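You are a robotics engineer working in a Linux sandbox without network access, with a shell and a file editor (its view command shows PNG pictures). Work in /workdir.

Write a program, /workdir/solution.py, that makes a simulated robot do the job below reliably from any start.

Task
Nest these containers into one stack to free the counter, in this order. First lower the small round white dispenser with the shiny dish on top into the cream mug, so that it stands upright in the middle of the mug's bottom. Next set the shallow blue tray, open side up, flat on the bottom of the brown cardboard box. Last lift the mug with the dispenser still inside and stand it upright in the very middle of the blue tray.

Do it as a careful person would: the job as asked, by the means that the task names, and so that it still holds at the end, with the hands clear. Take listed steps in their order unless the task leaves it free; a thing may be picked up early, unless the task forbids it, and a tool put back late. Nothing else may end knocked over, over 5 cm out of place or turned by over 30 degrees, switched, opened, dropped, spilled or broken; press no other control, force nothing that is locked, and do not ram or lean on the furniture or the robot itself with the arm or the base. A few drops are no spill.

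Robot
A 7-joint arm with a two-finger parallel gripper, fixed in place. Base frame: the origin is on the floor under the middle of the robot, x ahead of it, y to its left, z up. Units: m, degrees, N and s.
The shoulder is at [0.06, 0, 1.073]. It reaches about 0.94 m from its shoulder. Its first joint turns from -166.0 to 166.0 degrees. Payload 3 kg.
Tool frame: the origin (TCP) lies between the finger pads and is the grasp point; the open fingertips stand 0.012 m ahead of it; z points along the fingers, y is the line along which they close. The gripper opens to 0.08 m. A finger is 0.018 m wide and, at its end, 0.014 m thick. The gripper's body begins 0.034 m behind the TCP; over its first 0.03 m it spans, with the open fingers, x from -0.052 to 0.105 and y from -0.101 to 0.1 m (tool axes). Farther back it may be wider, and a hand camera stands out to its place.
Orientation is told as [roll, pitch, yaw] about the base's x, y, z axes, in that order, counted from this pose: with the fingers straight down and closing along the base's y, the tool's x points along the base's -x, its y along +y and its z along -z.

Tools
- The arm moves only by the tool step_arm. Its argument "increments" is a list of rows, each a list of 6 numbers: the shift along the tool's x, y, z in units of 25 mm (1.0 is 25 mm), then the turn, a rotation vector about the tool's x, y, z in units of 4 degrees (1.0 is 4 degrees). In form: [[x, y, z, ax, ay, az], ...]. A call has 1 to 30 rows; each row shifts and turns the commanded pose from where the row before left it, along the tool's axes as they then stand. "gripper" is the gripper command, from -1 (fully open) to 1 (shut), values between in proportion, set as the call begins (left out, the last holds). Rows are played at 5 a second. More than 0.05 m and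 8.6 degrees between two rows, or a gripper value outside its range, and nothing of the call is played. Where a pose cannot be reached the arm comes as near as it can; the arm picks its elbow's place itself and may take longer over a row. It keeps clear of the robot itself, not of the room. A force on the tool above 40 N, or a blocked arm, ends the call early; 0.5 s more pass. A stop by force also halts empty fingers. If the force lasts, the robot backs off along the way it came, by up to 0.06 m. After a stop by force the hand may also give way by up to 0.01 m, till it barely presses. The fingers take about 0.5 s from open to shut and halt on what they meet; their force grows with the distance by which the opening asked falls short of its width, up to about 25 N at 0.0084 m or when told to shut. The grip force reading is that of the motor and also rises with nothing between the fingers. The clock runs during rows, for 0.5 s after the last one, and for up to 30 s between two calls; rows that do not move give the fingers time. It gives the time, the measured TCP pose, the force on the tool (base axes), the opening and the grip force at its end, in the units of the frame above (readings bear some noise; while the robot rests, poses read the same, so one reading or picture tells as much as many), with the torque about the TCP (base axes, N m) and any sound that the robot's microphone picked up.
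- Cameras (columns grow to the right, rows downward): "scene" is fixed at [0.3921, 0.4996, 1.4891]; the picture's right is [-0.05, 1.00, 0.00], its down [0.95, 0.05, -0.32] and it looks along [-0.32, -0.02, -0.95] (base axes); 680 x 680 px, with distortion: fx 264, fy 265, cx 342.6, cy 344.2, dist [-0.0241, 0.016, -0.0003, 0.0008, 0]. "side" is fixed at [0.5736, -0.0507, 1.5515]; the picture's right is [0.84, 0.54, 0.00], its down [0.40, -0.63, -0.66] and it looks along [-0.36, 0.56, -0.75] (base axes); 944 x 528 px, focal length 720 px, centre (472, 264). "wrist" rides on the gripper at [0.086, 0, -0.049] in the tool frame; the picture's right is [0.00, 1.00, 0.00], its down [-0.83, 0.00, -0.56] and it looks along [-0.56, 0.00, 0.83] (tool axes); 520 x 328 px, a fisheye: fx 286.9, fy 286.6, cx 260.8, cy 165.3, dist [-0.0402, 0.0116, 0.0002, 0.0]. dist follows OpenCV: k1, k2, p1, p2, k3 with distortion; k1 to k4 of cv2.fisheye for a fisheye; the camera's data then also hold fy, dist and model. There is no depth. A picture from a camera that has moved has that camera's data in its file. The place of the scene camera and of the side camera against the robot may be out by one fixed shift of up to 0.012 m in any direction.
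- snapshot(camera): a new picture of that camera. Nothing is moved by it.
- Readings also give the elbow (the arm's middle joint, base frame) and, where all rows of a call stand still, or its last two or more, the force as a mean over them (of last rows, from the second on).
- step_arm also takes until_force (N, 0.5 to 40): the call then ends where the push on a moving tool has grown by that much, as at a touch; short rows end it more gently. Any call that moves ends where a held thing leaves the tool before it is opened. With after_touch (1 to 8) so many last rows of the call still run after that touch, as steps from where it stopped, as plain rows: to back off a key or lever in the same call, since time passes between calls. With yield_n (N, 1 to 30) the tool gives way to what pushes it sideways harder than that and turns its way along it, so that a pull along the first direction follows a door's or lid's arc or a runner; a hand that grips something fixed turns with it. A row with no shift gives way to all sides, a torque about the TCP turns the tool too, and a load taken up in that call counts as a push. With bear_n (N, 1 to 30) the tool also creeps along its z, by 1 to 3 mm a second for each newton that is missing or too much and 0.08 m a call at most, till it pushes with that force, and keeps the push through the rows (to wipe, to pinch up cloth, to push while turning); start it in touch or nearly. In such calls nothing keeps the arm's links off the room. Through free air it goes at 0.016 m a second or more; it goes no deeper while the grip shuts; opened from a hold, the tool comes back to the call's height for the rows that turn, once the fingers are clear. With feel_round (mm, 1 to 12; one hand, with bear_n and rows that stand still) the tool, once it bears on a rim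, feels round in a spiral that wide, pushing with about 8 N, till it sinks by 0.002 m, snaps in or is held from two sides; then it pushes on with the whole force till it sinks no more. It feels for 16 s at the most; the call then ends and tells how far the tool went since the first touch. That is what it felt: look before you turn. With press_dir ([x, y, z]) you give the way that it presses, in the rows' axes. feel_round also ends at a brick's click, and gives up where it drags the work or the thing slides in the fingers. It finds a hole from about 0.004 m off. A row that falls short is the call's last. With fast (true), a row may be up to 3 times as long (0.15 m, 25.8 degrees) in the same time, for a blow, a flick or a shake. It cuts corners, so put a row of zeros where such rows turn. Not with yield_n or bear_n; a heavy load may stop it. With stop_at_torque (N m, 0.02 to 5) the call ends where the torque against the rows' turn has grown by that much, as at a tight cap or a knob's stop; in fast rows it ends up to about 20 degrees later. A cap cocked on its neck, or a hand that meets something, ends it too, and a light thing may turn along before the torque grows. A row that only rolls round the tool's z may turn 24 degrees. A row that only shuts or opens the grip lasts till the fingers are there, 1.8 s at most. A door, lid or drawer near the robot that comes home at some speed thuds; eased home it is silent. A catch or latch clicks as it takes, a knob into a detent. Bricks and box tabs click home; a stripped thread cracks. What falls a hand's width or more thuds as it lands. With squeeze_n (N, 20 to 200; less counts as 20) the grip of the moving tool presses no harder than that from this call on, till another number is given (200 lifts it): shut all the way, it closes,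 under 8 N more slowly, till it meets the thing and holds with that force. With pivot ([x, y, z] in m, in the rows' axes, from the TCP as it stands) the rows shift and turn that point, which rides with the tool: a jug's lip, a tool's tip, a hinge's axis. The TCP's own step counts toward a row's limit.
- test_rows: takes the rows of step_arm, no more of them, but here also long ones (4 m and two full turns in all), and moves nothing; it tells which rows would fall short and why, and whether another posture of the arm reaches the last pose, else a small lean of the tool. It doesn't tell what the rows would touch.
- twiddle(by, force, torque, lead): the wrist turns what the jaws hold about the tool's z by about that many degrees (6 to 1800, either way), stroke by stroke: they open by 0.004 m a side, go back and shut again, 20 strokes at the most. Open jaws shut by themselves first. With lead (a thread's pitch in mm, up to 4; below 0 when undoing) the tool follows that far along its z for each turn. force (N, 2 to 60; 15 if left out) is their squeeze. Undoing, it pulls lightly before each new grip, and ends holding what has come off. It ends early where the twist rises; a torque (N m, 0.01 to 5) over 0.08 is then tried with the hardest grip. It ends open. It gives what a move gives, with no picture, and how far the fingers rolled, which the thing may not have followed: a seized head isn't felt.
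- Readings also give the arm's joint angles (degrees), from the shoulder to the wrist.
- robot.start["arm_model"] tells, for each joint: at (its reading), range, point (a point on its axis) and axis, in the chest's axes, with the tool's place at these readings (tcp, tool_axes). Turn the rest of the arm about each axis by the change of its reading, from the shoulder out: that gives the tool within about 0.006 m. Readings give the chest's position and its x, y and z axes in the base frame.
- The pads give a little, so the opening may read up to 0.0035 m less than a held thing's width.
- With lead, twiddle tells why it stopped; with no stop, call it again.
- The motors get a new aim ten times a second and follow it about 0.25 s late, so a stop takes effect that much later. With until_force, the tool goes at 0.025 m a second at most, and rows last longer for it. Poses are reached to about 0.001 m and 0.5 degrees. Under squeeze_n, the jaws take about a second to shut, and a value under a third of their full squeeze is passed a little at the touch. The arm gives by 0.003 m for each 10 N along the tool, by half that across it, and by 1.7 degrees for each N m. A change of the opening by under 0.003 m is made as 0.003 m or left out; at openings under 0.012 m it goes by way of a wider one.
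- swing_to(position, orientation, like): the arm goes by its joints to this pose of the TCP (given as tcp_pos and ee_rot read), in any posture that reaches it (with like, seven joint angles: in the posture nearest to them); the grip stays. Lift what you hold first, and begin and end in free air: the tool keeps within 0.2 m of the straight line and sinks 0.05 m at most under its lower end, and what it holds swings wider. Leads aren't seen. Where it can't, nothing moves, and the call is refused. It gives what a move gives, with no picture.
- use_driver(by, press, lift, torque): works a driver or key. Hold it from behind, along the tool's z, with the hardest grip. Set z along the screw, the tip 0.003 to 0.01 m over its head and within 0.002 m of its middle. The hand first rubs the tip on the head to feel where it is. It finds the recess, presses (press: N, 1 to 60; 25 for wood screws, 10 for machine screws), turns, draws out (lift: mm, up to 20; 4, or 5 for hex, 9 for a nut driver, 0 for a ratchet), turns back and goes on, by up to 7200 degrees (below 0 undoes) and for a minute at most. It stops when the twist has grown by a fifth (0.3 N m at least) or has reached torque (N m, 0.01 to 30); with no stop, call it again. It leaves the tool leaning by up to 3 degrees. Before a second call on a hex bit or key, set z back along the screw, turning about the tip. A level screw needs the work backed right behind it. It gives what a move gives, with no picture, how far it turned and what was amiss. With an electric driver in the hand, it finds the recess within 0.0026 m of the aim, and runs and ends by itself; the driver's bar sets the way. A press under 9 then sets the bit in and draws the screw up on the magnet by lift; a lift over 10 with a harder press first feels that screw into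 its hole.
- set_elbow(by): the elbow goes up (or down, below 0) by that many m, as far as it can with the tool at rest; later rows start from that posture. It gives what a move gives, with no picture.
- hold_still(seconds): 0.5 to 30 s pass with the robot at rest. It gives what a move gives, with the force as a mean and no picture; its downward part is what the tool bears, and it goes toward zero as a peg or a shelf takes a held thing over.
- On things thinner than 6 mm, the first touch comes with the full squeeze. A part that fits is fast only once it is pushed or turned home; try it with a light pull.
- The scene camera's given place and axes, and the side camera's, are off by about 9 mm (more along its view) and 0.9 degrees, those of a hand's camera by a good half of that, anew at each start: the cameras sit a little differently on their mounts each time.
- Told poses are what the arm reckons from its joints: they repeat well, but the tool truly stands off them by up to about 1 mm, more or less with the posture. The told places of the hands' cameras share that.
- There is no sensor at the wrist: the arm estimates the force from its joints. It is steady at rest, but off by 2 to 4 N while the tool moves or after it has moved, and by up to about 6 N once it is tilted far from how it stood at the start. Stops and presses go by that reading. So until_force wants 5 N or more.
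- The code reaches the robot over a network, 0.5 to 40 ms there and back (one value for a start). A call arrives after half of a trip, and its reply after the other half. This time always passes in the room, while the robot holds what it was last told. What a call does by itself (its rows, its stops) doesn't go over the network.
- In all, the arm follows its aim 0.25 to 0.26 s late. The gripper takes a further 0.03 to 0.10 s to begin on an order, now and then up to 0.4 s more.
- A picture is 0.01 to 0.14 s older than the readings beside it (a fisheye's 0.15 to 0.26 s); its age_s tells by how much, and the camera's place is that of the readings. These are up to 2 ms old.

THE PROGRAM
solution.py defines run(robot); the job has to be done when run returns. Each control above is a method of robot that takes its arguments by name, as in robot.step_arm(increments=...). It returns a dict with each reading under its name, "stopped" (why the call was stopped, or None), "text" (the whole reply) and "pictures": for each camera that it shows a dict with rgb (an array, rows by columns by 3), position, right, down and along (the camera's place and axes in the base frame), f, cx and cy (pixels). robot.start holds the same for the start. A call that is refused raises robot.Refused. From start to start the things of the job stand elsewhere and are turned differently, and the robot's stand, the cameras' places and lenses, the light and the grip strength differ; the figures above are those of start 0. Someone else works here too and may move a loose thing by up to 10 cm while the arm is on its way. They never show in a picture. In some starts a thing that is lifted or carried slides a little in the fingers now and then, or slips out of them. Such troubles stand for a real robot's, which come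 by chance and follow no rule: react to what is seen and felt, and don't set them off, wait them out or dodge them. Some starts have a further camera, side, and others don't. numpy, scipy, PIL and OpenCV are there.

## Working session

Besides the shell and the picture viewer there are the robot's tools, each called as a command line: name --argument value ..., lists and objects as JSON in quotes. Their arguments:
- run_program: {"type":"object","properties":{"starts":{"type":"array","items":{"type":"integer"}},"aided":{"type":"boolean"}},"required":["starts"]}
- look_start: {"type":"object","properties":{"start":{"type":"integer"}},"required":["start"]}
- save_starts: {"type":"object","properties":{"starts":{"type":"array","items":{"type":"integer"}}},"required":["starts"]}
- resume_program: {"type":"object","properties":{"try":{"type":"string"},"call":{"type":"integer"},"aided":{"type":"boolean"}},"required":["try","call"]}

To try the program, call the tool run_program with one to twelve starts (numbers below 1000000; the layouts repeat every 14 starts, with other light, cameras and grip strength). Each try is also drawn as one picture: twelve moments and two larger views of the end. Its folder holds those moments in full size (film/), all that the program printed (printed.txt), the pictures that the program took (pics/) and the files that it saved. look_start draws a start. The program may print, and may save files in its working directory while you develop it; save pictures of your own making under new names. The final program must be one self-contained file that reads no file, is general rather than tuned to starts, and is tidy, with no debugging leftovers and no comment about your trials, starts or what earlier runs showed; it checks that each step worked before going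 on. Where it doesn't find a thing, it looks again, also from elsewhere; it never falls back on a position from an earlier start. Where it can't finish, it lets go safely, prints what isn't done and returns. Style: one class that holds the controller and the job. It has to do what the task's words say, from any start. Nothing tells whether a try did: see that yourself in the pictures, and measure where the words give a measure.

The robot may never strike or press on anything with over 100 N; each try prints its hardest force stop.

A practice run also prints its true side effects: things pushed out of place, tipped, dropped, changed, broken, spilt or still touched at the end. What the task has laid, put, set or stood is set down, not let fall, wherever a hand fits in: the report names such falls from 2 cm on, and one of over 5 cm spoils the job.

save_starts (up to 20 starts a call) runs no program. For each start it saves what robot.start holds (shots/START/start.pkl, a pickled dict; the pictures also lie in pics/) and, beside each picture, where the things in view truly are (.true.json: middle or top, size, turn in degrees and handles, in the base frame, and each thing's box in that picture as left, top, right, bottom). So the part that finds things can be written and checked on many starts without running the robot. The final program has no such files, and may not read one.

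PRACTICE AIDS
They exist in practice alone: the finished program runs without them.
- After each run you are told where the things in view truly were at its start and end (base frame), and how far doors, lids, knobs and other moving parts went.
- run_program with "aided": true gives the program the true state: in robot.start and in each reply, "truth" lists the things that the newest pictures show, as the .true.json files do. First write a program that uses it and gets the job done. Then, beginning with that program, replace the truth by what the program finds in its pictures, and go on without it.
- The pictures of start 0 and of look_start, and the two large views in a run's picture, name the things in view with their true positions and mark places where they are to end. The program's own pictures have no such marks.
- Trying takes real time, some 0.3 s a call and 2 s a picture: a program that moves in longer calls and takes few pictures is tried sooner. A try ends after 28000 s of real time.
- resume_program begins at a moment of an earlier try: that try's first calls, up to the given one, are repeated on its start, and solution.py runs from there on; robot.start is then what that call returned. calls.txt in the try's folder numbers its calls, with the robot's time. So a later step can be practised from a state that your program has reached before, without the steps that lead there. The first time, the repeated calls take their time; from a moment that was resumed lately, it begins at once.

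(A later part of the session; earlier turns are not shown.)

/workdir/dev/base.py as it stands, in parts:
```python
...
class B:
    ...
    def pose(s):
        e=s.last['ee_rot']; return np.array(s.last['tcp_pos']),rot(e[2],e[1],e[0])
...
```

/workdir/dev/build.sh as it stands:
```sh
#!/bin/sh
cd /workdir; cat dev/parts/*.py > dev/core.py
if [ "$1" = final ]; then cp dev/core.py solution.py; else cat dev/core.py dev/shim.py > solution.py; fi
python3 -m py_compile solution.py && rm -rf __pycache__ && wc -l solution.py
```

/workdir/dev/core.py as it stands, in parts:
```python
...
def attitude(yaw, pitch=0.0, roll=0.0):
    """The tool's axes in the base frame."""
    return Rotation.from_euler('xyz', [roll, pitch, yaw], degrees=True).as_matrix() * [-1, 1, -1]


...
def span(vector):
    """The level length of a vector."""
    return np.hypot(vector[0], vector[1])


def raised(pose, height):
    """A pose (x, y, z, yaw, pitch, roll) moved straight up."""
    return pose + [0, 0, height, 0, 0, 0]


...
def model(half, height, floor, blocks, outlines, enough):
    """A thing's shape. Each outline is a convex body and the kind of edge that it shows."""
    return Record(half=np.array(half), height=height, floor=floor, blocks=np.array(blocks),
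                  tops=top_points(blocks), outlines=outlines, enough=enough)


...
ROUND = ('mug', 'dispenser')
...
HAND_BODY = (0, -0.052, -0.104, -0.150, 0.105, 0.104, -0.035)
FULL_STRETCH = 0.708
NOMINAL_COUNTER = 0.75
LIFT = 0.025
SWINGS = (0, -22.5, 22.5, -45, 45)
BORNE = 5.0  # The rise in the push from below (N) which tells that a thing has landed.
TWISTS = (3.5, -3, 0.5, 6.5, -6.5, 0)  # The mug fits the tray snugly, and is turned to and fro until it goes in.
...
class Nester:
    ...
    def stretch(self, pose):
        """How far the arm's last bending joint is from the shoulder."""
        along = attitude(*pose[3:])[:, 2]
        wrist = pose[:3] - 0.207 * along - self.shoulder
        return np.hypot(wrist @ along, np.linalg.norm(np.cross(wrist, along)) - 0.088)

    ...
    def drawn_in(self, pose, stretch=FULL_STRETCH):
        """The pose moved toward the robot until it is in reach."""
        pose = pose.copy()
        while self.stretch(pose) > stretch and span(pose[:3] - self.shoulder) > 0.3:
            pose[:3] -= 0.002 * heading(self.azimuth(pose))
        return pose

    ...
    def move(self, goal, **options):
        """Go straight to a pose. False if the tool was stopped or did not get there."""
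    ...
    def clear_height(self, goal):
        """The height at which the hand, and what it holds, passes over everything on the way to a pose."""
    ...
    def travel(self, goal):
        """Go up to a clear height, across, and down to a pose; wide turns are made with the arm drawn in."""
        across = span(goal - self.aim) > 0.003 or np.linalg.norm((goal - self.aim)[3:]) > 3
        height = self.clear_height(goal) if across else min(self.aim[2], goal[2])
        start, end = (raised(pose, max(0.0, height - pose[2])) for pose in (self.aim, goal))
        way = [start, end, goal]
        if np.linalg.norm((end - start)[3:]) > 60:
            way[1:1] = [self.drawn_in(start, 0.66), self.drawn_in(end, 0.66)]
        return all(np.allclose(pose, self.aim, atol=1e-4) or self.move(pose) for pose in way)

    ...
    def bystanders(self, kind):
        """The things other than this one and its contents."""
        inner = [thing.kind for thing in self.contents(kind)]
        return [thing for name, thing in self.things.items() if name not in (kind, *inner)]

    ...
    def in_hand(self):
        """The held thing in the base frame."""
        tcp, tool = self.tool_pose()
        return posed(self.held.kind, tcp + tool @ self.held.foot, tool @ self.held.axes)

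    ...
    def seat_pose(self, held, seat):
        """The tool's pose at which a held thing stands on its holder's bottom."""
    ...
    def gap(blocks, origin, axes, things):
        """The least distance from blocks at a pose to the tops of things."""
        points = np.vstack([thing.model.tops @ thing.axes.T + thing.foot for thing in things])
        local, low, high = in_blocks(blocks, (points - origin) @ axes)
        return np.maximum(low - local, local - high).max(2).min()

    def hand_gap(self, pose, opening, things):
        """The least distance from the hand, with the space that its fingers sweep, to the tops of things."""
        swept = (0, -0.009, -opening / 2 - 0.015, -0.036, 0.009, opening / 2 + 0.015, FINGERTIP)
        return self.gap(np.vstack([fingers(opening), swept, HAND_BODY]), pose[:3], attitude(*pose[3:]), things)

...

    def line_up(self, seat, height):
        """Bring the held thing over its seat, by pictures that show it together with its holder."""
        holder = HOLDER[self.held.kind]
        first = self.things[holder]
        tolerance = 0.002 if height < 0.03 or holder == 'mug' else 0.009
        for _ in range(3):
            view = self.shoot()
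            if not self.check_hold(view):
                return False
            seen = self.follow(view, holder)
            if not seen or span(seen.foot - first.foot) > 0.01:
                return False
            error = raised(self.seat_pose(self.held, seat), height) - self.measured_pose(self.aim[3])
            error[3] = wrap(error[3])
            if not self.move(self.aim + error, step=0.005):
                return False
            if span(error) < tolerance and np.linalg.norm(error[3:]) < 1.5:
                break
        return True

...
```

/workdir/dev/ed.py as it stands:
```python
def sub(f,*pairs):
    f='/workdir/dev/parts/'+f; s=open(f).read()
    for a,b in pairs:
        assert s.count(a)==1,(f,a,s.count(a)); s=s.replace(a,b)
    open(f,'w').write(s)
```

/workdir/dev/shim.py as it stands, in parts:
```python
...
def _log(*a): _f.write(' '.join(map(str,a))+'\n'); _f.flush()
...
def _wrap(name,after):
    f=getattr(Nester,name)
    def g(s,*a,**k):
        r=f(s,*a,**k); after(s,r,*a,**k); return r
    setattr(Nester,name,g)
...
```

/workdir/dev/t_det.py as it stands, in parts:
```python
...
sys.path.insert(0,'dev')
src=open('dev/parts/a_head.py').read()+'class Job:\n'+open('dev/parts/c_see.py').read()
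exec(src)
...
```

View /workdir/dev/m215.png

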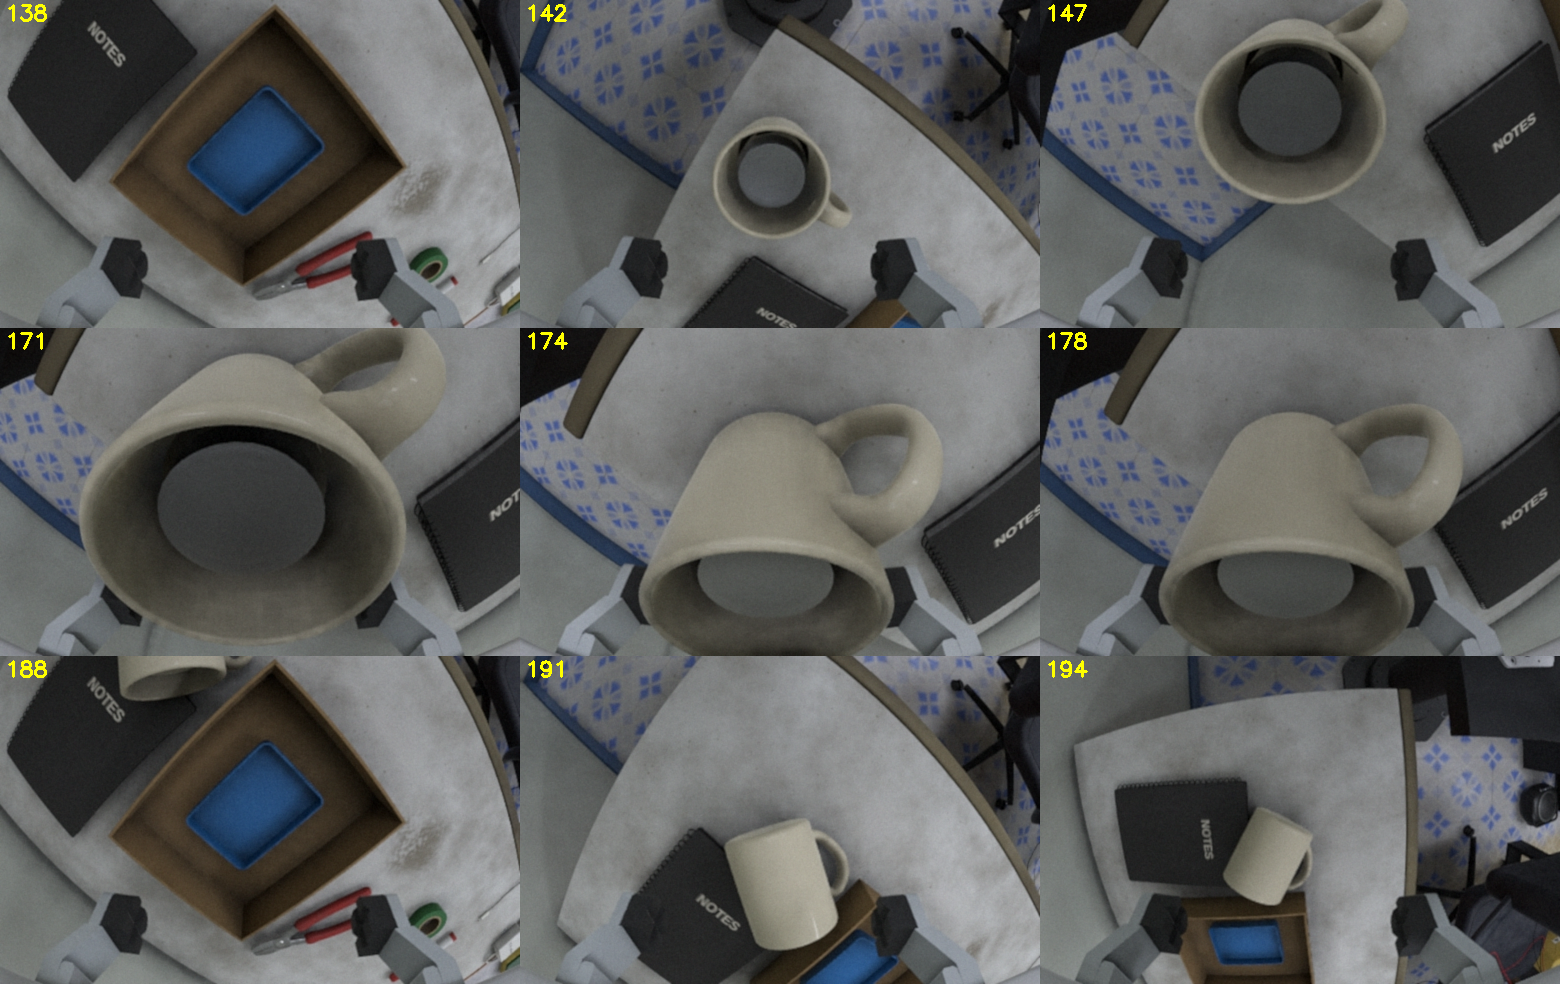

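```bash
cd /workdir && cat dev/sumlog.py; cat dev/shim.py; for n in 018 019 020 021 025 027; do python3 dev/sumlog.py $n | cut -c1-260; done | head -120
```

```text
import sys,re,glob
for d in sorted(glob.glob('runs/%s_start*'%sys.argv[1]),key=lambda x:int(x.split('start')[1])):
    out=[]; n=''
    for l in open(d+'/log.txt'):
        l=l.rstrip()
        if l.startswith('#'): n=l.split()[0]
        elif l.startswith('GRIP'): out.append('|'+l[5].upper()); last=None
        elif 'hold True' in l:
            b=float(l.split('bite ')[1])
            if last is None or abs(b-last)>2: out.append('b%.0f'%b)
            last=b
        elif 'MOVE FAILED' in l: out.append(n+('SLIP' if 'left the tool' in l else 'STOP' if 'stopped' in l else 'SHORT'))
        elif 'follow FAIL' in l: out.append(n+'ff'+l.split()[2][0])
        elif 'handle False' in l: out.append(n+'nohandle')
        elif 'search' in l and l.endswith('None') and n!='#1': out.append(n+'no'+l.split()[1][0])
        elif l.startswith(('PICK','SET','LIFT')) and l.endswith('False'): out.append(l.split()[0].lower()+'!')
        elif l.startswith('FAULT') and 'is not in the '+dict(d='mug',t='box',m='tray')[l[6]] not in l: out.append(('ok' if ' None ' in l else 'FAULT')+re.sub(r'\s+',' ',re.search(r'off (\[.*?\])',l).group(1)))
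        elif l.startswith('CAME'): out.append('CAME')
        elif 'straddled False' in l: out.append('catch')
        elif 'lowered' in l: out.append('z%.0f'%(1000*float(re.search(r'foot \[.*? ([\d.]+) *\]',l).group(1))-750))
    print(d.split('start')[1],' '.join(out))


# ---- dev shim
import pickle as _pk, functools as _ft, time as _tm
_f=open('log.txt','w'); np.set_printoptions(precision=4,suppress=True,linewidth=200)
def _log(*a): _f.write(' '.join(map(str,a))+'\n'); _f.flush()
def _t(t): return 'None' if t is None else '%s %s yaw %.1f tilt %.1f m%.2f s%.2f c%.2f'%(t.kind[:4],np.round(t.foot*1000,1),bearing(t.axes[:,0]),tilt_of(t),t.match,t.share,t.tint)
def _wrap(name,after):
    f=getattr(Nester,name)
    def g(s,*a,**k):
        r=f(s,*a,**k); after(s,r,*a,**k); return r
    setattr(Nester,name,g)
_n=[0]
def _shot(s,v):
    _n[0]+=1; d={k:x for k,x in vars(v).items() if k not in('image','chroma')}; d['rgb']=_last[0]['rgb']; d['mount']=s.mount; d['counter']=s.counter
    d['things']={k:(t.foot,t.axes) for k,t in s.things.items()}; d['held']=s.held and s.held.kind; d['pic']={k:x for k,x in _last[0].items() if k!='rgb'}
    _pk.dump(d,open('v%02d.pkl'%_n[0],'wb')); _log('#%d t%.0f'%(_n[0],s.reading['time']),np.round(s.measured_pose(s.aim[3])*[1000,1000,1000,1,1,1],1),'w',s.reading['width'])
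_last=[None]
_wrap('read_picture',lambda s,r,p,c=None:_last.__setitem__(0,p))
_wrap('shoot',_shot)
_wrap('follow',lambda s,r,v,k:_log('   follow',_t(r) if r else 'FAIL '+_t(s.fit(v,s.seated(s.things[k]),STANDING))))
_wrap('search',lambda s,r,v,k:_log('   search',k,_t(r)))
_wrap('find_handle',lambda s,r,v,m:_log('   handle',r,round(bearing(m.axes[:,0]),1)))
_wrap('check_hold',lambda s,r,v:_log('   hold',r,_t(s.things[s.held.kind]),np.round(s.held.foot*1000,1),'bite %.1f'%(1000*s.bite())))
_wrap('calibrate',lambda s,r,x:_log('CAL',s.mount,s.counter,len(x)))
_wrap('calibrate_roughly',lambda s,r,x:_log('cal',s.mount))
_wrap('best_grip',lambda s,r,v,k:r and _log('GRIP',k,r.point,r.depth,r.yaw,r.pitch,r.lean,s.grip_pose(s.things[k],r)))
_wrap('move',lambda s,r,g,*a,**k:None if r else _log('   MOVE FAILED',g,s.aim,s.reading['stopped'],s.reading['contact_force'],s.reading['joint angles']))
_wrap('lower',lambda s,r,z:_log('   lowered' if s.held else '   straddled',r,z[:3],s.reading['tcp_pos'],s.reading['contact_force'],'foot',s.held and s.in_hand().foot))
_wrap('grasp',lambda s,r,k,g:_log('PICK',k,r))
_wrap('lift',lambda s,r,**k:_log('LIFT',r))
_wrap('tray_came_up',lambda s,r,v,z:_log('CAME',r) if r else None)
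_wrap('drive',lambda s,r,g,*a,**k:_log('      d',s.reading['tcp_pos'],s.reading['contact_force']) if not a and not k and abs(s.aim[2]-s.counter)<0.135 else None)
_wrap('set_down',lambda s,r:_log('SET',r))
_wrap('fault',lambda s,r,v,k:_log('FAULT',k,r,'off',np.round((s.things[k].foot-s.things[HOLDER[k]].foot)*1000,1),_t(s.fit(v,s.things[k],HANGING))))
class _Spy:
    def __init__(s,r): s.r=r; s.start=r.start; s.Refused=r.Refused
    def __getattr__(s,n):
        f=getattr(s.r,n)
        def g(**k):
            o=f(**k)
            t={x['name'][:3]:x for x in o.get('truth') or []}
            if 'mug' in t and 'alc' in t:
                m,d=t['mug'],t['alc']; off=np.array(d['centre'])-m['centre']+0.019*heading(m['yaw'])
                if span(off)<0.02:
                    line='TRUE off %s dz %.0f mugz %.3f tilt %s'%(np.round(off@turned(m['yaw']*UP)*1000)[:2],off[2]*1000,m['foot_top_z'][0],m['tilt'])
                    if line!=_last[-1]: _log(line,n,k.get('gripper',''),'tcp',o.get('tcp_pos'),o.get('contact_force')); _last[1:]=[line]
            return o
        return g
_last.append(None)
_run=run
def run(robot): _run(_Spy(robot))
33 |D #7ffd pick! #9ffd |D b5 z34 ok[-1.6 -0.5 6.5] |T b6 z6 ok[1.1 0.2 2.7] |M catch catch catch catch catch pick! |M catch catch catch catch catch pick! |M b22 z5 ok[0.3 0.4 2. ] ok[ 1.5 -2. 6.5] ok[1.2 0.3 2.7] ok[0.1 0.4 2. ]
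34 |D b6 z34 ok[-0.7 0.9 6.5] |T b5 z4 ok[0.6 0.1 2.7] |M b23 z5 ok[0.3 0.4 2. ] ok[-0.8 1. 6.5] ok[0.4 0.5 2.7] ok[0.3 0.5 2. ]
53 |D b6 z34 ok[0.6 0.1 6.5] |T b5 z1 ok[1.5 1.3 2.7] |M catch catch b23 z5 #30nohandle ok[ 0.8 -0.1 2. ] ok[0.6 0.7 6.5] ok[1.5 1.7 2.7] #33nohandle ok[ 0.7 -0.1 2. ]
33 |D b6 z34 ok[-0.9 -1. 6.5] |T b6 z6 ok[-0. -0.1 2.7] |M b23 z6 ok[0.2 0.2 2. ] ok[ 0.8 -1.1 6.5] ok[-0.3 0.4 2.7] ok[0.2 0.2 2. ]
56 |D b7 z34 ok[ 2.6 -1.5 6.5] |T b7 z4 ok[-0.2 0.6 2.7] |M b23 z6 #32nohandle ok[-0. 0.3 2. ] ok[1. 2.3 6.5] ok[-0.3 1.1 2.7] #35nohandle ok[0. 0.4 2. ]
57 #5nohandle #6nohandle #7nohandle #8nohandle |D b5 z33 ok[ 0.5 -1.1 6.5] |T b6 z6 ok[ 1.1 -0.4 2.7] #26nohandle #27nohandle #28nohandle #29nohandle |M #33STOP pick! #35nohandle #36nohandle #37nohandle #38nohandle |M b22 z5 #48nohandle ok[0. 0.2 2. ] ok[ 0.3 
58 #6nohandle |D b5 z33 ok[0.4 0.5 6.5] |T b5 z2 ok[0.7 2.4 2.7] #24nohandle |M b24 z6 #34nohandle ok[0.3 0.5 2. ] ok[0.3 0.5 6.5] ok[0.6 2.8 2.7] #37nohandle ok[0.2 0.5 2. ]
59 |D b6 z33 ok[-1.7 0.8 6.5] |T b5 z3 ok[1.7 0.2 2.7] |M b24 z6 ok[0.4 0.4 2. ] ok[1.1 2. 6.5] ok[1.9 0.2 2.7] ok[0.4 0.4 2. ]
60 #5nohandle |D b6 z34 #13nod ok[ 0.4 -1.6 6.5] |T b6 z4 ok[-0.2 0.6 2.7] #23nohandle |M b23 z6 #33nohandle ok[0.2 0.2 2. ] ok[ 0.3 -1.6 6.5] ok[-0.4 -0.2 2.7] #36nohandle ok[0.2 0.4 2. ]
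61 |D #8ffd pick! #10ffd |D b6 z34 ok[ 0. -0.1 6.5] |T b6 z2 ok[ 3.8 -1.1 2.7] |M b24 z14 z6 ok[-0.8 0.3 2. ] ok[-0.6 -0.1 6.5] ok[ 2.5 -3. 2.7] ok[-0.8 0.4 2. ]
62 |D b6 z34 ok[-0.2 0.2 6.5] |T b7 z5 ok[ 0. -0.9 2.7] |M b23 z14 z5 ok[0.5 0.2 2. ] ok[-0.2 0.5 6.5] ok[ 0.7 -0.2 2.7] ok[0.3 0.2 2. ]
63 |D b6 z34 ok[ 0.4 -1.5 6.5] |T b8 z7 ok[0.8 0.2 2.7] |M b23 z6 ok[-0.5 0.2 2. ] ok[ 0.9 -1. 6.5] ok[1.2 0.6 2.7] ok[-0.5 0.2 2. ]
64 |D b6 z35 ok[ 0.6 -1. 6.5] |T #16fft pick! #18fft |T b7 z5 ok[ 1. -0.9 2.7] |M b24 z6 ok[-0.3 0.9 2. ] ok[-0. -0.9 6.5] ok[ 1. -1.4 2.7] ok[-0.3 1. 2. ]
65 |D b6 z35 ok[-0.7 -0.2 6.5] |T b8 z5 ok[1.6 0.7 2.7] |M b24 z6 ok[0.8 0.6 2. ] ok[1.6 1.4 8.8] ok[1.5 1.6 2.7] ok[0.7 0.8 2. ]
66 |D #8ffd pick! #10ffd |D b7 z36 ok[1.4 2. 8.1] |T b10 #22SLIP set! #24fft |T b6 z3 ok[15.5 -1.3 2.7] |M b23 z7 ok[0.3 0.5 2. ] ok[-1.1 0.9 6.5] ok[15.5 -1.8 2.7] ok[0.4 0.4 2. ]
67 |D b6 z34 ok[ 0.4 -0.2 6.5] |T #17SLIP lift! |T b5 z-1 ok[3. 0.1 2.7] |M b23 z6 ok[0.5 0.4 2. ] ok[ 0.6 -0.7 6.5] ok[3.3 0.8 2.7] ok[0.5 0.4 2. ]
68 |D b6 z34 #12nod ok[-1.1 0.1 6.5] |T b6 z5 ok[0.2 2.1 2.7]
69 |D b7 b4 z32 ok[-1.1 5. 6.5] |T b7 b4 z3 ok[ 6.7 -5.5 2.7] |M b24 z5 ok[0.2 0.4 2. ] ok[0.8 5. 6.5] ok[ 6.4 -5.7 2.7] ok[0.2 0.5 2. ]
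70 |D b7 z35 ok[1.9 0.2 6.5] |T b7 b5 z3 ok[ 0.1 -0.7 2.7] |M b24 z7 ok[0.5 0.5 2. ] ok[-0.5 1.4 6.5] ok[-0.3 -0.3 2.7] ok[0.6 0.5 2. ]
71 |D b6 z34 ok[-2.1 2.5 6.5] |T b5 z2 ok[0.8 1.4 2.7] |M pick! |M b24 z14 z4 ok[0.2 0.3 2. ] ok[-1. 4. 6.5] ok[ 0.9 -0.3 2.7] ok[0.3 0.5 2. ]
72 |D #10SLIP lift! |D b7 b3 z32 #19nod ok[-0.9 -0.3 6.5] |T b7 b5 z0 ok[2.3 1.3 2.7] |M b25 z6 ok[-0.4 0.5 2. ] ok[-1. -0.1 6.5] ok[2.1 2.5 2.7] ok[-0.4 0.6 2. ]
68 |D #7ffd pick! #9ffd |D b6 z34 ok[ 0.7 -0.3 6.5] |T b7 z4 ok[0.8 3.8 2.7] |M b23 z6 #34nohandle ok[ 0.7 -0. 2. ] ok[0.9 1. 6.5] ok[0.4 3.8 2.7] #37nohandle ok[ 0.6 -0.3 2. ]
73 |D #9SLIP lift! |D lift! |D b6 z34 ok[-0.2 0.4 6.5] |T b7 z7 ok[0.6 0.3 2.7] |M b24 #38SLIP set! |M b23 z6 ok[-0.1 0.4 2. ] ok[ 3.4 -4.7 6.5] ok[ 0.5 -0.8 2.7] ok[-0.1 0.6 2. ]
74 |D b6 z34 ok[ 0.3 -0.6 6.5] #14fft |T b6 z4 ok[-0.6 0.8 2.7] |M b23 z5 ok[-0.3 0.1 2. ] ok[ 0.1 -0.4 6.5] ok[-0.6 2.3 2.7] ok[-0.3 0.1 2. ]
81 |D b6 z34 ok[ 3.7 -1.1 6.5] |T b5 z1 ok[2.1 1. 2.7] |M b23 z14 CAME z12 ok[0.1 0.4 2. ] ok[2. 0.6 6.5] ok[0.9 2.6 2.7] ok[0. 0.3 2. ]
82 |D b6 z33 #12nod ok[ 0. -1.2 6.5] |T b8 #18SLIP set! |T b7 z5 ok[0.5 2.8 2.7] |M b24 z7 ok[ 0.8 -0.3 2. ] ok[ 1.1 -0.1 6.5] ok[0. 1.7 2.7] ok[ 0.8 -0.5 2. ]
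85 |D b6 z33 ok[-1.9 -2.2 6.5] |T b5 z3 ok[0.8 2. 2.7] |M b22 z5 ok[-0. 0.3 2. ] ok[-2.3 -0.8 6.5] ok[0.5 1.7 2.7] ok[0.1 0.3 2. ]
75 |D #7ffd pick! #9ffd |D b6 z34 ok[-1.1 -0.8 6.5] |T b8 z5 ok[1. 0.2 2.7] |M b23 z5 ok[-0.3 0.3 2. ] ok[ 0.9 -0.5 6.5] ok[1.3 0.7 2.7] ok[-0.1 0.3 2. ]
76 |D b6 set! ok[ 2.8 -0.6 6.5] |T b10 #18SLIP set! #20fft |T b10 #24SLIP set! #26fft |T b8 z6 ok[ 0.7 -1.7 2.7] |M b21 z6 ok[-0.2 0.1 2. ] ok[ 2.7 -0.1 6.5] ok[ 0.6 -1.4 2.7] ok[-0.3 0.1 2. ]
77 |D b6 z34 ok[ 0.5 -1.6 6.5] |T #15fft pick! #17fft |T b8 z6 ok[0.4 0.2 2.7] |M b21 z5 ok[0.4 0.2 2. ] ok[ 1.6 -1.1 6.5] ok[0.1 0.4 2.7] ok[0.4 0.2 2. ]
78 |D b5 z33 ok[-3.4 1. 6.5] |T b6 z5 ok[1.5 0.6 2.7] |M b22 z5 ok[-0.6 0.9 2. ] ok[-0.4 3.4 6.5] ok[1. 0.8 2.7] ok[-0.5 0.9 2. ]
79 |D b6 z35 ok[ 0.9 -0.7 6.5] |T b6 z5 ok[-0.1 0.4 2.7] |M b23 z6 ok[-0.3 0.6 2. ] ok[ 1.2 -0. 6.5] ok[-0.4 0.3 2.7] ok[-0.4 0.6 2. ]
80 |D #9ffd pick! #11ffd |D b6 z34 ok[0.3 0.9 6.5] |T b7 z5 ok[0.6 1.7 2.7] |M b22 z6 ok[0.3 0.2 2. ] ok[1.2 0.6 6.5] ok[0.4 2.1 2.7] ok[0.2 0.3 2. ]
83 |D #7ffd pick! #9ffd |D b6 z34 ok[-0.4 -0.4 6.5] |T b8 z5 ok[ 0.2 -0.4 2.7] |M b23 z6 ok[0.4 0.6 2. ] ok[-0.3 -0.4 6.5] ok[-0.5 -0.8 2.7] ok[0.3 0.8 2. ]
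84 |D #9ffd pick! #11ffd |D b6 z34 ok[-0.7 -0.1 6.5] |T b5 z4 ok[-0.3 0.5 2.7] |M b23 z14 CAME z14 ok[0.1 0.2 2. ] ok[ 0.2 -1.2 6.5] ok[-0.3 1.1 2.7] ok[0.5 0.3 2. ]
86 |D #9SLIP lift! |D #14SLIP lift! |D #17ffd pick! #19ffd |D b5 z34 ok[-0.1 0.6 6.5] |T b6 #31SLIP set! #32fft ok[-11.6 38.3 2.7] |M b22 z6 #43nohandle ok[0.2 0.5 2. ] ok[-0.1 1.1 6.5] ok[-11.9 37.6 2.7] #46nohandle ok[0.2 0.4 2. ]
87 |D b6 z34 ok[ 0.3 -1.6 6.5] |T b8 z4 ok[-0.9 0.6 2.7] |M b23 z5 ok[0.4 0.1 2. ] ok[-1. -0.7 6.5] ok[-1.2 0.6 2.7] ok[0.5 0.2 2. ]
88 |D b6 z34 ok[-0.4 -0.7 6.5] |T b6 #19SLIP set! |T b8 b4 z3 ok[-1.6 0.7 2.7] |M b22 z5 ok[-0. 0.3 2. ] ok[-0.4 -0.5 6.5] ok[-1.7 1.2 2.7] ok[0. 0.4 2. ]
89 |D b6 z34 #12nod ok[ 1.6 -2.4 6.5] |T b7 z6 ok[2.1 0.1 2.7] |M b22 z6 ok[-0.1 0.1 2. ] ok[2.1 1.4 6.5] ok[ 2.2 -0.8 2.7] ok[-0.2 0.1 2. ]
90 |D b6 z34 ok[-0. -1.1 6.5] |T b8 z5 ok[0.9 0.5 2.7] |M b24 z15 z6 ok[0.2 0.5 2. ] ok[ 0.1 -1. 6.5] ok[1. 1.1 2.7] ok[0.2 0.4 2. ]
91 |D b7 z34 #12nod ok[ 1.2 -1.6 6.5] |T b7 z5 ok[1.3 0.9 2.7] |M b22 z5 ok[0.8 0.1 2. ] ok[ 1.8 -0.8 6.5] ok[1. 1.2 2.7] ok[0.8 0.1 2. ]
92 |D #7ffd pick! #9ffd |D b6 z35 ok[ 1.9 -1.9 6.5] |T b7 z4 ok[0.5 1. 2.7] |M b23 z5 ok[-0.5 0.4 2. ] ok[ 0.1 -2. 6.5] ok[0.7 1.1 2.7] ok[-0.5 0.5 2. ]
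93 |D b5 z34 #12nod ok[-1.2 -2.1 6.5] |T b8 z6 ok[0.8 1.1 2.7] |M b22 z6 ok[-0.6 0.9 2. ] ok[-0.3 -2.4 6.5] ok[0.8 1. 2.7] ok[-0.7 0.8 2. ]
94 |D b6 z35 ok[-1.2 -0.9 6.5] |T b7 z5 ok[0.8 0.7 2.7] |M b22 z6 ok[0. 0.2 2. ] ok[-1.1 0.3 6.5] ok[0.9 1.4 2.7] ok[0. 0.3 2. ]
95 |D b6 z34 ok[-4.8 2.5 6.5] |T b5 z3 ok[1.3 0.9 2.7] |M #26SLIP lift! |M b23 z6 ok[0.1 0.1 2. ] ok[-1.9 0.7 6.5] ok[1.3 1.3 2.7] ok[0.1 0.2 2. ]
96 |D b6 z34 ok[ 0.1 -1.3 6.5] |T b6 z5 ok[1.3 2.7 2.7] |M b23 z18 z7 ok[-0.8 -0.7 2. ] ok[ 1.1 -0.5 6.5] ok[0.3 2.8 2.7] ok[-0.8 -0.7 2. ]
97 |D lift! #12ffd |D b6 z35 ok[2.8 1.8 6.5] |T b8 z5 ok[ 0.5 -1.3 2.7] |M b22 z6 ok[0.4 0.8 2. ] ok[3.4 1.2 6.5] ok[-0.8 -1.5 2.7] ok[0.4 0.8 2. ]
98 |D b4 z32 ok[0.1 0. 6.5] |T b7 #19SLIP set! |T b6 b3 z3 ok[-0.1 -0.9 2.7] |M b23 z6 ok[0.5 0.5 2. ] ok[ 0.6 -0. 6.5] ok[-0.2 -1.8 2.7] ok[0.6 0.8 2. ]
99 |D #8ffd pick! #10ffd |D b5 #14SLIP set! #16ffd |D #19SLIP lift! |D b6 z34 ok[1.7 0.7 6.5] |T b5 z0 ok[ 1.8 -0.2 2.7] |M b23 z5 ok[0.2 0.3 2. ] #47nod ok[2.2 0. 6.5] ok[ 1.4 -0.4 2.7] ok[0.2 0.2 2. ]
100 |D b6 z35 ok[-0.6 -1.1 6.5] |T b4 z2 ok[0.9 2.3 2.7] |M b23 z6 ok[-0.5 0.3 2. ] ok[-0.8 -1. 6.5] ok[1. 3.5 2.7] ok[-0.5 0.3 2. ]
101 |D b6 z34 ok[-0.1 -1.4 6.5] |T b7 z5 ok[-0. 1.2 2.7] |M b23 z6 ok[0.1 0.3 2. ] ok[-0.8 -0.1 6.5] ok[-0.1 0.8 2.7] ok[0.1 0.4 2. ]
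```

```bash
cd /workdir && sh dev/build.sh && tail -3 solution.py
```

```text
1125 solution.py
_last.append(None)
_run=run
def run(robot): _run(_Spy(robot))
```

run_program --starts '[215]' --aided true

```text
start 215: the program ran to its end; ended at 281 s after 279 calls; force stops 0; side effects: none; picture: runs/031_start215/film.png
truly, at the start (base frame, m): alcohol dispenser middle [0.325, 0.396, 0.784], turned 136.0 degrees; mug middle [0.388, 0.234, 0.797], turned 90.0 degrees; parts tray middle [0.308, 0.632, 0.76], turned 84.0 degrees; box for repaired phones top [0.534, 0.51, 0.752], turned 0.0 degrees; box for repaired phones middle [0.534, 0.51, 0.78], turned 0.0 degrees; notebook middle [0.604, 0.32, 0.756], turned 85.0 degrees
truly, at the end (base frame, m): alcohol dispenser middle [0.537, 0.512, 0.796], turned 61.0 degrees; mug middle [0.553, 0.513, 0.802], turned 6.0 degrees; parts tray middle [0.535, 0.511, 0.762], turned 1.0 degrees; box for repaired phones top [0.534, 0.51, 0.752], turned 0.0 degrees; box for repaired phones middle [0.534, 0.51, 0.78], turned 0.0 degrees; pliers middle [0.593, 0.672, 0.758], turned -15.0 degrees; notebook middle [0.604, 0.32, 0.756], turned 85.0 degrees; insulating tape middle [0.474, 0.81, 0.759], turned 0.0 degrees
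truly, parts that move: orange cupboard door turns from 0 (shut) to 100 (open) degrees: 0 at the start, 0 to 0 on the way, 0 at the end
Done: the dispenser stands in the mug, the mug in the tray and the tray in the box.
```

```bash
cd /workdir && python3 dev/sumlog.py 031; awk '/GRIP mug/{f=1} f' runs/031_start215/log.txt | grep -v "^      d" | cut -c1-260 | head -50
```

```text
215 |D b5 z34 ok[-0.4 -0.5 6.5] |T b6 z6 ok[1.2 0.4 2.7] |M #26SLIP lift! |M b22 #33SLIP set! |M b22 z6 ok[0.1 0.5 2. ] ok[1.4 0.4 6.5] ok[1. 0.7 2.7] ok[0.1 0.6 2. ]
GRIP mug [0.    0.    0.095] 0.022 225 0 0 [  0.3882   0.2167   0.8363 -45.5      0.       0.    ]
#23 t138 [410.5 196.5 895.6 -45.4   0.1  -0.1] w 0.0796
   follow mug [389.1 216.4 751.3] yaw 89.5 tilt 0.0 m0.99 s0.96 c0.97
#24 t141 [409.8 195.3 865.7 -45.4  -0.3   0.1] w 0.0796
   follow mug [389.2 216.  751.3] yaw 89.5 tilt 0.0 m0.96 s0.95 c1.00
   straddled True [0.4102 0.1946 0.8363] [0.4104, 0.1948, 0.8362] [0.6, -1.2, 0.8] foot None
#25 t153 [410.4 194.9 836.2 -45.4  -0.3   0.1] w 0.0796
   follow mug [389.4 216.3 751.3] yaw 89.5 tilt 0.0 m0.84 s0.93 c0.99
#26 t157 [389.1 215.8 836.2 -45.4   0.2  -0.2] w 0.0796
   follow mug [387.5 218.1 751.3] yaw 89.5 tilt 0.0 m0.90 s0.65 c0.80
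PICK mug True
TRUE off [1. 3.] dz -6 mugz 0.750 tilt 0 step_arm  tcp [0.39, 0.2157, 0.8609] [0.6, -0.4, -0.3]
   MOVE FAILED [  0.3884   0.2147   0.8628 -45.6      0.3     -0.1   ] [  0.39     0.2157   0.8609 -45.4      0.2     -0.2   ] stopped in row 4: the held thing left the tool; the commanded pose is now the measured one [0.6, -0.4, -0.3] [35.2, -0.3, -2.0, 157.3
LIFT False
#27 t169 [516.6 490.8 947.4  47.   10.   -0.1] w 0.08
   follow box [534.3 510.2 751.3] yaw 0.1 tilt 0.0 m1.00 s1.00 c0.99
   follow tray [535.5 510.6 754. ] yaw 0.7 tilt 0.0 m1.00 s1.00 c1.00
#28 t173 [390.1 217.2 946.8  33.1  20.1   0.1] w 0.08
   follow mug [393.9 215.3 751.3] yaw 89.6 tilt 0.0 m1.00 s1.00 c0.99
   handle True 67.6
FAULT mug the mug is not in the tray off [-141.7 -295.3   -2.7] mug [394.3 214.8 750.6] yaw 67.6 tilt 0.4 m1.00 s1.00 c0.99
GRIP mug [0.    0.    0.095] 0.022 -22.5 0 0 [ 0.3939  0.2153  0.8363 45.1003  0.      0.    ]
#29 t177 [372.7 194.  896.5  45.1  -0.2  -0.2] w 0.08
   follow mug [394.5 215.3 751.3] yaw 67.6 tilt 0.0 m0.94 s1.00 c0.91
#30 t180 [373.2 194.  866.7  45.2   0.1   0.2] w 0.08
   follow mug [394.4 215.1 751.3] yaw 67.6 tilt 0.0 m0.96 s1.00 c0.89
   straddled True [0.3732 0.1939 0.8363] [0.3734, 0.1937, 0.8364] [-0.7, -0.5, -0.6] foot None
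#31 t192 [373.4 193.8 836.4  45.2  -0.1  -0.2] w 0.08
   follow mug [394.5 215.6 751.3] yaw 67.6 tilt 0.0 m0.86 s0.61 c0.79
TRUE off [-0.  2.] dz -6 mugz 0.750 tilt 0 step_arm  tcp [0.3937, 0.2159, 0.8362] [1.2, -3.0, 0.7]
#32 t196 [393.7 215.9 836.1  45.2   0.2   0.3] w 0.08
   follow mug [394.1 215.1 751.3] yaw 67.6 tilt 0.0 m0.86 s0.74 c0.84
TRUE off [1. 3.] dz -6 mugz 0.750 tilt 0 step_arm 1.0 tcp [0.3941, 0.2157, 0.8362] [0.1, -2.7, 2.0]
PICK mug True
TRUE off [0. 4.] dz -6 mugz 0.774 tilt 0 step_arm  tcp [0.3939, 0.2161, 0.8612] [0.6, -0.7, -3.6]
#33 t200 [393.9 216.2 861.1  45.2   0.2   0.3] w 0.078
   hold True mug [394.3 216.  775.6] yaw 67.7 tilt 0.4 m0.87 s0.72 c0.84 [-0.5 -0.8 85.5] bite 21.5
LIFT True
TRUE off [2. 0.] dz -6 mugz 0.750 tilt 0 step_arm  tcp [0.3942, 0.2156, 0.9163] [0.5, -0.5, -0.4]
   MOVE FAILED [ 0.394   0.2157  0.9158 45.0007  0.1     0.2   ] [ 0.3942  0.2156  0.9163 45.2     0.1     0.    ] stopped in row 4: the held thing left the tool; the commanded pose is now the measured one [0.5, -0.5, -0.4] [28.7, -9.5, 4.3, 155.9, 1.2, 33.6, 
SET False
#34 t208 [516.4 491.1 946.6  47.2  10.    0.1] w 0.0798
   follow box [534.6 510.4 751.3] yaw 0.1 tilt 0.0 m1.00 s0.99 c0.99
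   follow tray [535.9 510.9 754. ] yaw 0.7 tilt 0.0 m1.00 s1.00 c1.00
#35 t212 [396.4 216.6 946.9  32.8  20.    0.3] w 0.0798
   follow mug [391.5 216.9 751.3] yaw 67.7 tilt 0.0 m1.00 s1.00 c1.00
   handle True 73.0
FAULT mug the mug is not in the tray off [-144.3 -294.    -2.7] mug [392.2 216.1 750.8] yaw 72.9 tilt 0.7 m1.00 s1.00 c1.00
GRIP mug [0.    0.    0.095] 0.022 -22.5 0 0 [ 0.3915  0.2169  0.8363 50.4509  0.      0.    ]
#36 t216 [372.5 194.  896.8  50.4   0.2   0.1] w 0.0798
```

```bash
cd /workdir && sh dev/build.sh final >/dev/null; cmp solution.py dev/final_a.py && echo same; grep -l "follow FAIL box" runs/*/log.txt | wc -l; grep -l "follow FAIL mug" runs/*/log.txt | wc -l; ls runs/*/log.txt | wc -l; for n in 007 008 011 013 017; do python3 dev/sumlog.py $n 2>/dev/null | grep "ffm\|ffb" | sed 's/ok\[[^]]*\]/ok/g' | cut -c1-220; done; grep -n "def set_down" -A12 dev/parts/e_job.py; grep -n "def best_seat" -A20 dev/parts/*.py | head -30
```

```text
same
3
11
132
11 |D #10SLIP pick! |D #14ffd pick! #16ffd |D b6 z35 ok |T b6 z3 ok |M pick! #39ffm |M b18 #45SHORT z7 ok
17 |D b6 z33 ok |T b6 z3 ok |M b19 #26SLIP set! #28ffm |M b18 #34SHORT z5 ok
26 |D b6 z35 ok |T b6 #18SLIP set! #20fft |T b8 z6 ok |M b16 #32SLIP set! #34ffm |M b17 b12 z6 ok ok ok ok
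33 |D b6 z34 #13nod ok |T b7 z7 ok |M b2 lift! z-4 |M b17 #33SLIP set! #35ffm #35nom #36ffm #36nom #37ffm #37nom #38ffm #38nom #39ffm #39nom #40nom #41nom #42nom #43nom #44nom #45nom
34 |D b6 z34 ok |T b5 #18SLIP set! #20fft |T #21fft pick! #23fft |T b8 b4 z3 ok |M b18 #35SLIP set! #37ffm |M b18 b16 z10 FAULT[-0.6 -3.8 2. ] |M #46ffm pick! FAULT[-0.7 -3.9 2. ] |M pick! FAULT[-0.9 -3.8 2. ] |M pick! F
39 |D b5 z33 ok |T b7 #19SLIP set! |T b6 z2 ok |M b17 #33SLIP set! #35ffm |M b18 b15 z7 ok ok ok ok
43 |D b6 z34 ok |T b8 z6 ok |M b18 #26SLIP set! #28ffm |M b17 b13 z4 ok ok ok ok
53 |D b6 z33 #12nod ok |T b5 z1 ok |M b18 #26SLIP set! #28ffm #28nom #29ffm #29nom #30ffm #30nom #31ffm #31nom #32ffm #32nom #33nom #34nom #35nom #36nom #37nom #38nom
238:    def set_down(self):
239-        """Carry the held thing to its holder and lower it in. True when it is to be let go."""
240-        cost, seat = self.best_seat(self.held, self.aim[3])
241-        if cost == np.inf:
242-            return False
243-        pose = self.seat_pose(self.held, seat)
244-        height = self.clear_height(pose) - pose[2]
245-        if not (self.travel(raised(pose, height)) and self.line_up(seat, height)):
246-            return False
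247-        return self.ease_in(seat) if self.held.kind == 'mug' else self.lower_in()
248-
249-    def deliver(self):
250-        """Set the held thing down in its holder, looking for the holder anew if that fails."""
dev/parts/e_job.py:76:    def best_seat(self, held, from_yaw):
dev/parts/e_job.py-77-        """The cost of the best way to stand a held thing in its holder, and that way."""
dev/parts/e_job.py-78-        options = []
dev/parts/e_job.py-79-        for seat in self.seats(held.kind):
dev/parts/e_job.py-80-            pose = self.seat_pose(held, seat)
dev/parts/e_job.py-81-            options.append((seat.cost + self.strain(pose) + 0.1 * abs(pose[3] - from_yaw), pose, seat))
dev/parts/e_job.py-82-        others = self.bystanders(held.kind)
dev/parts/e_job.py-83-        for cost, pose, seat in sorted(options, key=lambda option: option[0]):
dev/parts/e_job.py-84-            if cost == np.inf or held.kind == 'dispenser':
dev/parts/e_job.py-85-                return cost, seat
dev/parts/e_job.py-86-            tool = attitude(*pose[3:])
dev/parts/e_job.py-87-            room = self.gap(held.model.blocks, pose[:3] + tool @ held.foot, tool @ held.axes,
dev/parts/e_job.py-88-                            [other for other in others if other.kind != 'tray'])
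dev/parts/e_job.py-89-            if room > 0.004 and self.hand_gap(raised(pose, 0.008), HOLDS[held.kind].release, others) > 0.002:
dev/parts/e_job.py-90-                return cost, seat
dev/parts/e_job.py-91-        return np.inf, None
dev/parts/e_job.py-92-
dev/parts/e_job.py-93-    def clutter(self, view, tray, grip):
dev/parts/e_job.py-94-        """The share of the counter under the outer finger that does not look bare."""
dev/parts/e_job.py-95-        pose = self.grip_pose(tray, grip)
dev/parts/e_job.py-96-        tool = attitude(pose[3])
```

```bash
cd /workdir && for f in $(grep -l "follow FAIL box" runs/*/log.txt); do echo $f; grep -B1 -A2 "follow FAIL box" $f | cut -c1-150 | head -8; done; sed -n 1,75p dev/parts/e_job.py | head -5; grep -n "def gap" -B1 -A14 dev/parts/e_job.py
```

```text
runs/029_start13/log.txt
#11 t71 [740.1  84.3 948.4   7.1  19.9  -0.1] w 0.0797
   follow FAIL box [735.2 -14.7 749.6] yaw 134.8 tilt 0.0 m0.80 s0.76 c0.79
   search box None
   follow FAIL tray [735.3  81.  752.3] yaw -23.6 tilt 0.0 m0.71 s0.92 c1.00
runs/029_start8/log.txt
#20 t121 [521.7 467.4 948.5  45.4  19.8   0.1] w 0.08
   follow FAIL box [569.5 406.9 750.6] yaw -0.1 tilt 0.0 m0.77 s0.91 c0.70
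   search box None
   follow FAIL tray [520.  466.2 753.3] yaw 6.8 tilt 0.0 m0.63 s0.78 c1.00
runs/029_start9/log.txt
#15 t92 [497.6 511.9 946.8  49.6  10.1  -0.1] w 0.0801
   follow FAIL box [569.5 454.9 750. ] yaw -0.1 tilt 0.0 m0.78 s0.76 c0.60
   search box None
   follow FAIL tray [519.4 538.  752.7] yaw 1.6 tilt 0.0 m0.59 s0.90 c1.00
    # Planning

    @staticmethod
    def grips(kind):
        """Ways to hold a thing: a point on its top, a depth, the tool's yaw, pitch and lean, an entry and a cost.
58-    @staticmethod
59:    def gap(blocks, origin, axes, things):
60-        """The least distance from blocks at a pose to the tops of things."""
61-        points = np.vstack([thing.model.tops @ thing.axes.T + thing.foot for thing in things])
62-        local, low, high = in_blocks(blocks, (points - origin) @ axes)
63-        return np.maximum(low - local, local - high).max(2).min()
64-
65-    def hand_gap(self, pose, opening, things):
66-        """The least distance from the hand, with the space that its fingers sweep, to the tops of things."""
67-        swept = (0, -0.009, -opening / 2 - 0.015, -0.036, 0.009, opening / 2 + 0.015, FINGERTIP)
68-        return self.gap(np.vstack([fingers(opening), swept, HAND_BODY]), pose[:3], attitude(*pose[3:]), things)
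69-
70-    def strain(self, pose):
71-        """A cost for working with the arm stretched or the wrist wound; infinite out of reach."""
72-        if not (self.reachable(pose) and self.reachable(raised(pose, 0.1))):
73-            return np.inf
```

```bash
cd /workdir && cp -r dev/parts dev/parts_030 && python3 - <<'E'
import sys; sys.path.insert(0,'dev')
from ed import sub
sub('e_job.py',
("""    def strain(self, pose):
""","""    def load_gap(self, pose, held, things):
        \"\"\"The least distance from a held thing, with the tool at a pose, to the tops of things.\"\"\"
        tool = attitude(*pose[3:])
        return self.gap(held.model.blocks, pose[:3] + tool @ held.foot, tool @ held.axes, things)

    def strain(self, pose):
"""),
("""            tool = attitude(*pose[3:])
            room = self.gap(held.model.blocks, pose[:3] + tool @ held.foot, tool @ held.axes,
                            [other for other in others if other.kind != 'tray'])
""","""            room = self.load_gap(pose, held, [other for other in others if other.kind != 'tray'])
"""),
("""    def line_up(self, seat, height):
""","""    def carry_low(self, goal):
        \"\"\"Carry a thing that could topple toward a pose close over the counter, as far as the way is free.\"\"\"
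        others = self.bystanders(self.held.kind)
        start = raised(self.aim, max(0.0, self.counter + LOW_CARRY - self.in_hand().foot[2]))
        way = np.linspace(start, raised(goal, start[2] - goal[2]), 30)
        free = [min(self.load_gap(pose, self.held, others), self.hand_gap(pose, 0.08, others)) > 0.025
                and self.stretch(pose) < 0.68 for pose in way]
        reached = np.cumprod(free).sum()
        return reached < 3 or self.move(start) and self.move(way[reached - 1])

    def line_up(self, seat, height):
"""),
("""        pose = self.seat_pose(self.held, seat)
        height = self.clear_height(pose) - pose[2]
""","""        pose = self.seat_pose(self.held, seat)
        if self.held.kind in ROUND and not self.carry_low(pose):
            return False
        height = self.clear_height(pose) - pose[2]
"""))
sub('a_head.py',("LIFT = 0.025\n","LIFT = 0.025\nLOW_CARRY = 0.032\n"))
E
cat >> dev/shim.py <<'E'
_wrap('carry_low',lambda s,r,g:_log('LOW',r,np.round(s.aim,3),'went %.3f left %.3f'%(span(s.aim-s.origin),span(s.aim-g))))
E
sh dev/build.sh; awk 'length>120' dev/core.py
```

```text
1142 solution.py
```

```bash
cd /workdir && python3 - <<'E'
import sys; sys.path.insert(0,'dev')
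from ed import sub
sub('e_job.py',("self.stretch(pose) < 0.68 for","self.stretch(pose) < TURNING_STRETCH for"))
sub('b_move.py',("[self.drawn_in(start, 0.66), self.drawn_in(end, 0.66)]","[self.drawn_in(pose, TURNING_STRETCH) for pose in (start, end)]"))
sub('a_head.py',("FULL_STRETCH = 0.708\n","FULL_STRETCH = 0.708\nTURNING_STRETCH = 0.66\n"))
E
sh dev/build.sh; awk 'length>120' dev/core.py; python3 -c "import ast;ast.parse(open('solution.py').read())"
```

```text
1143 solution.py
```

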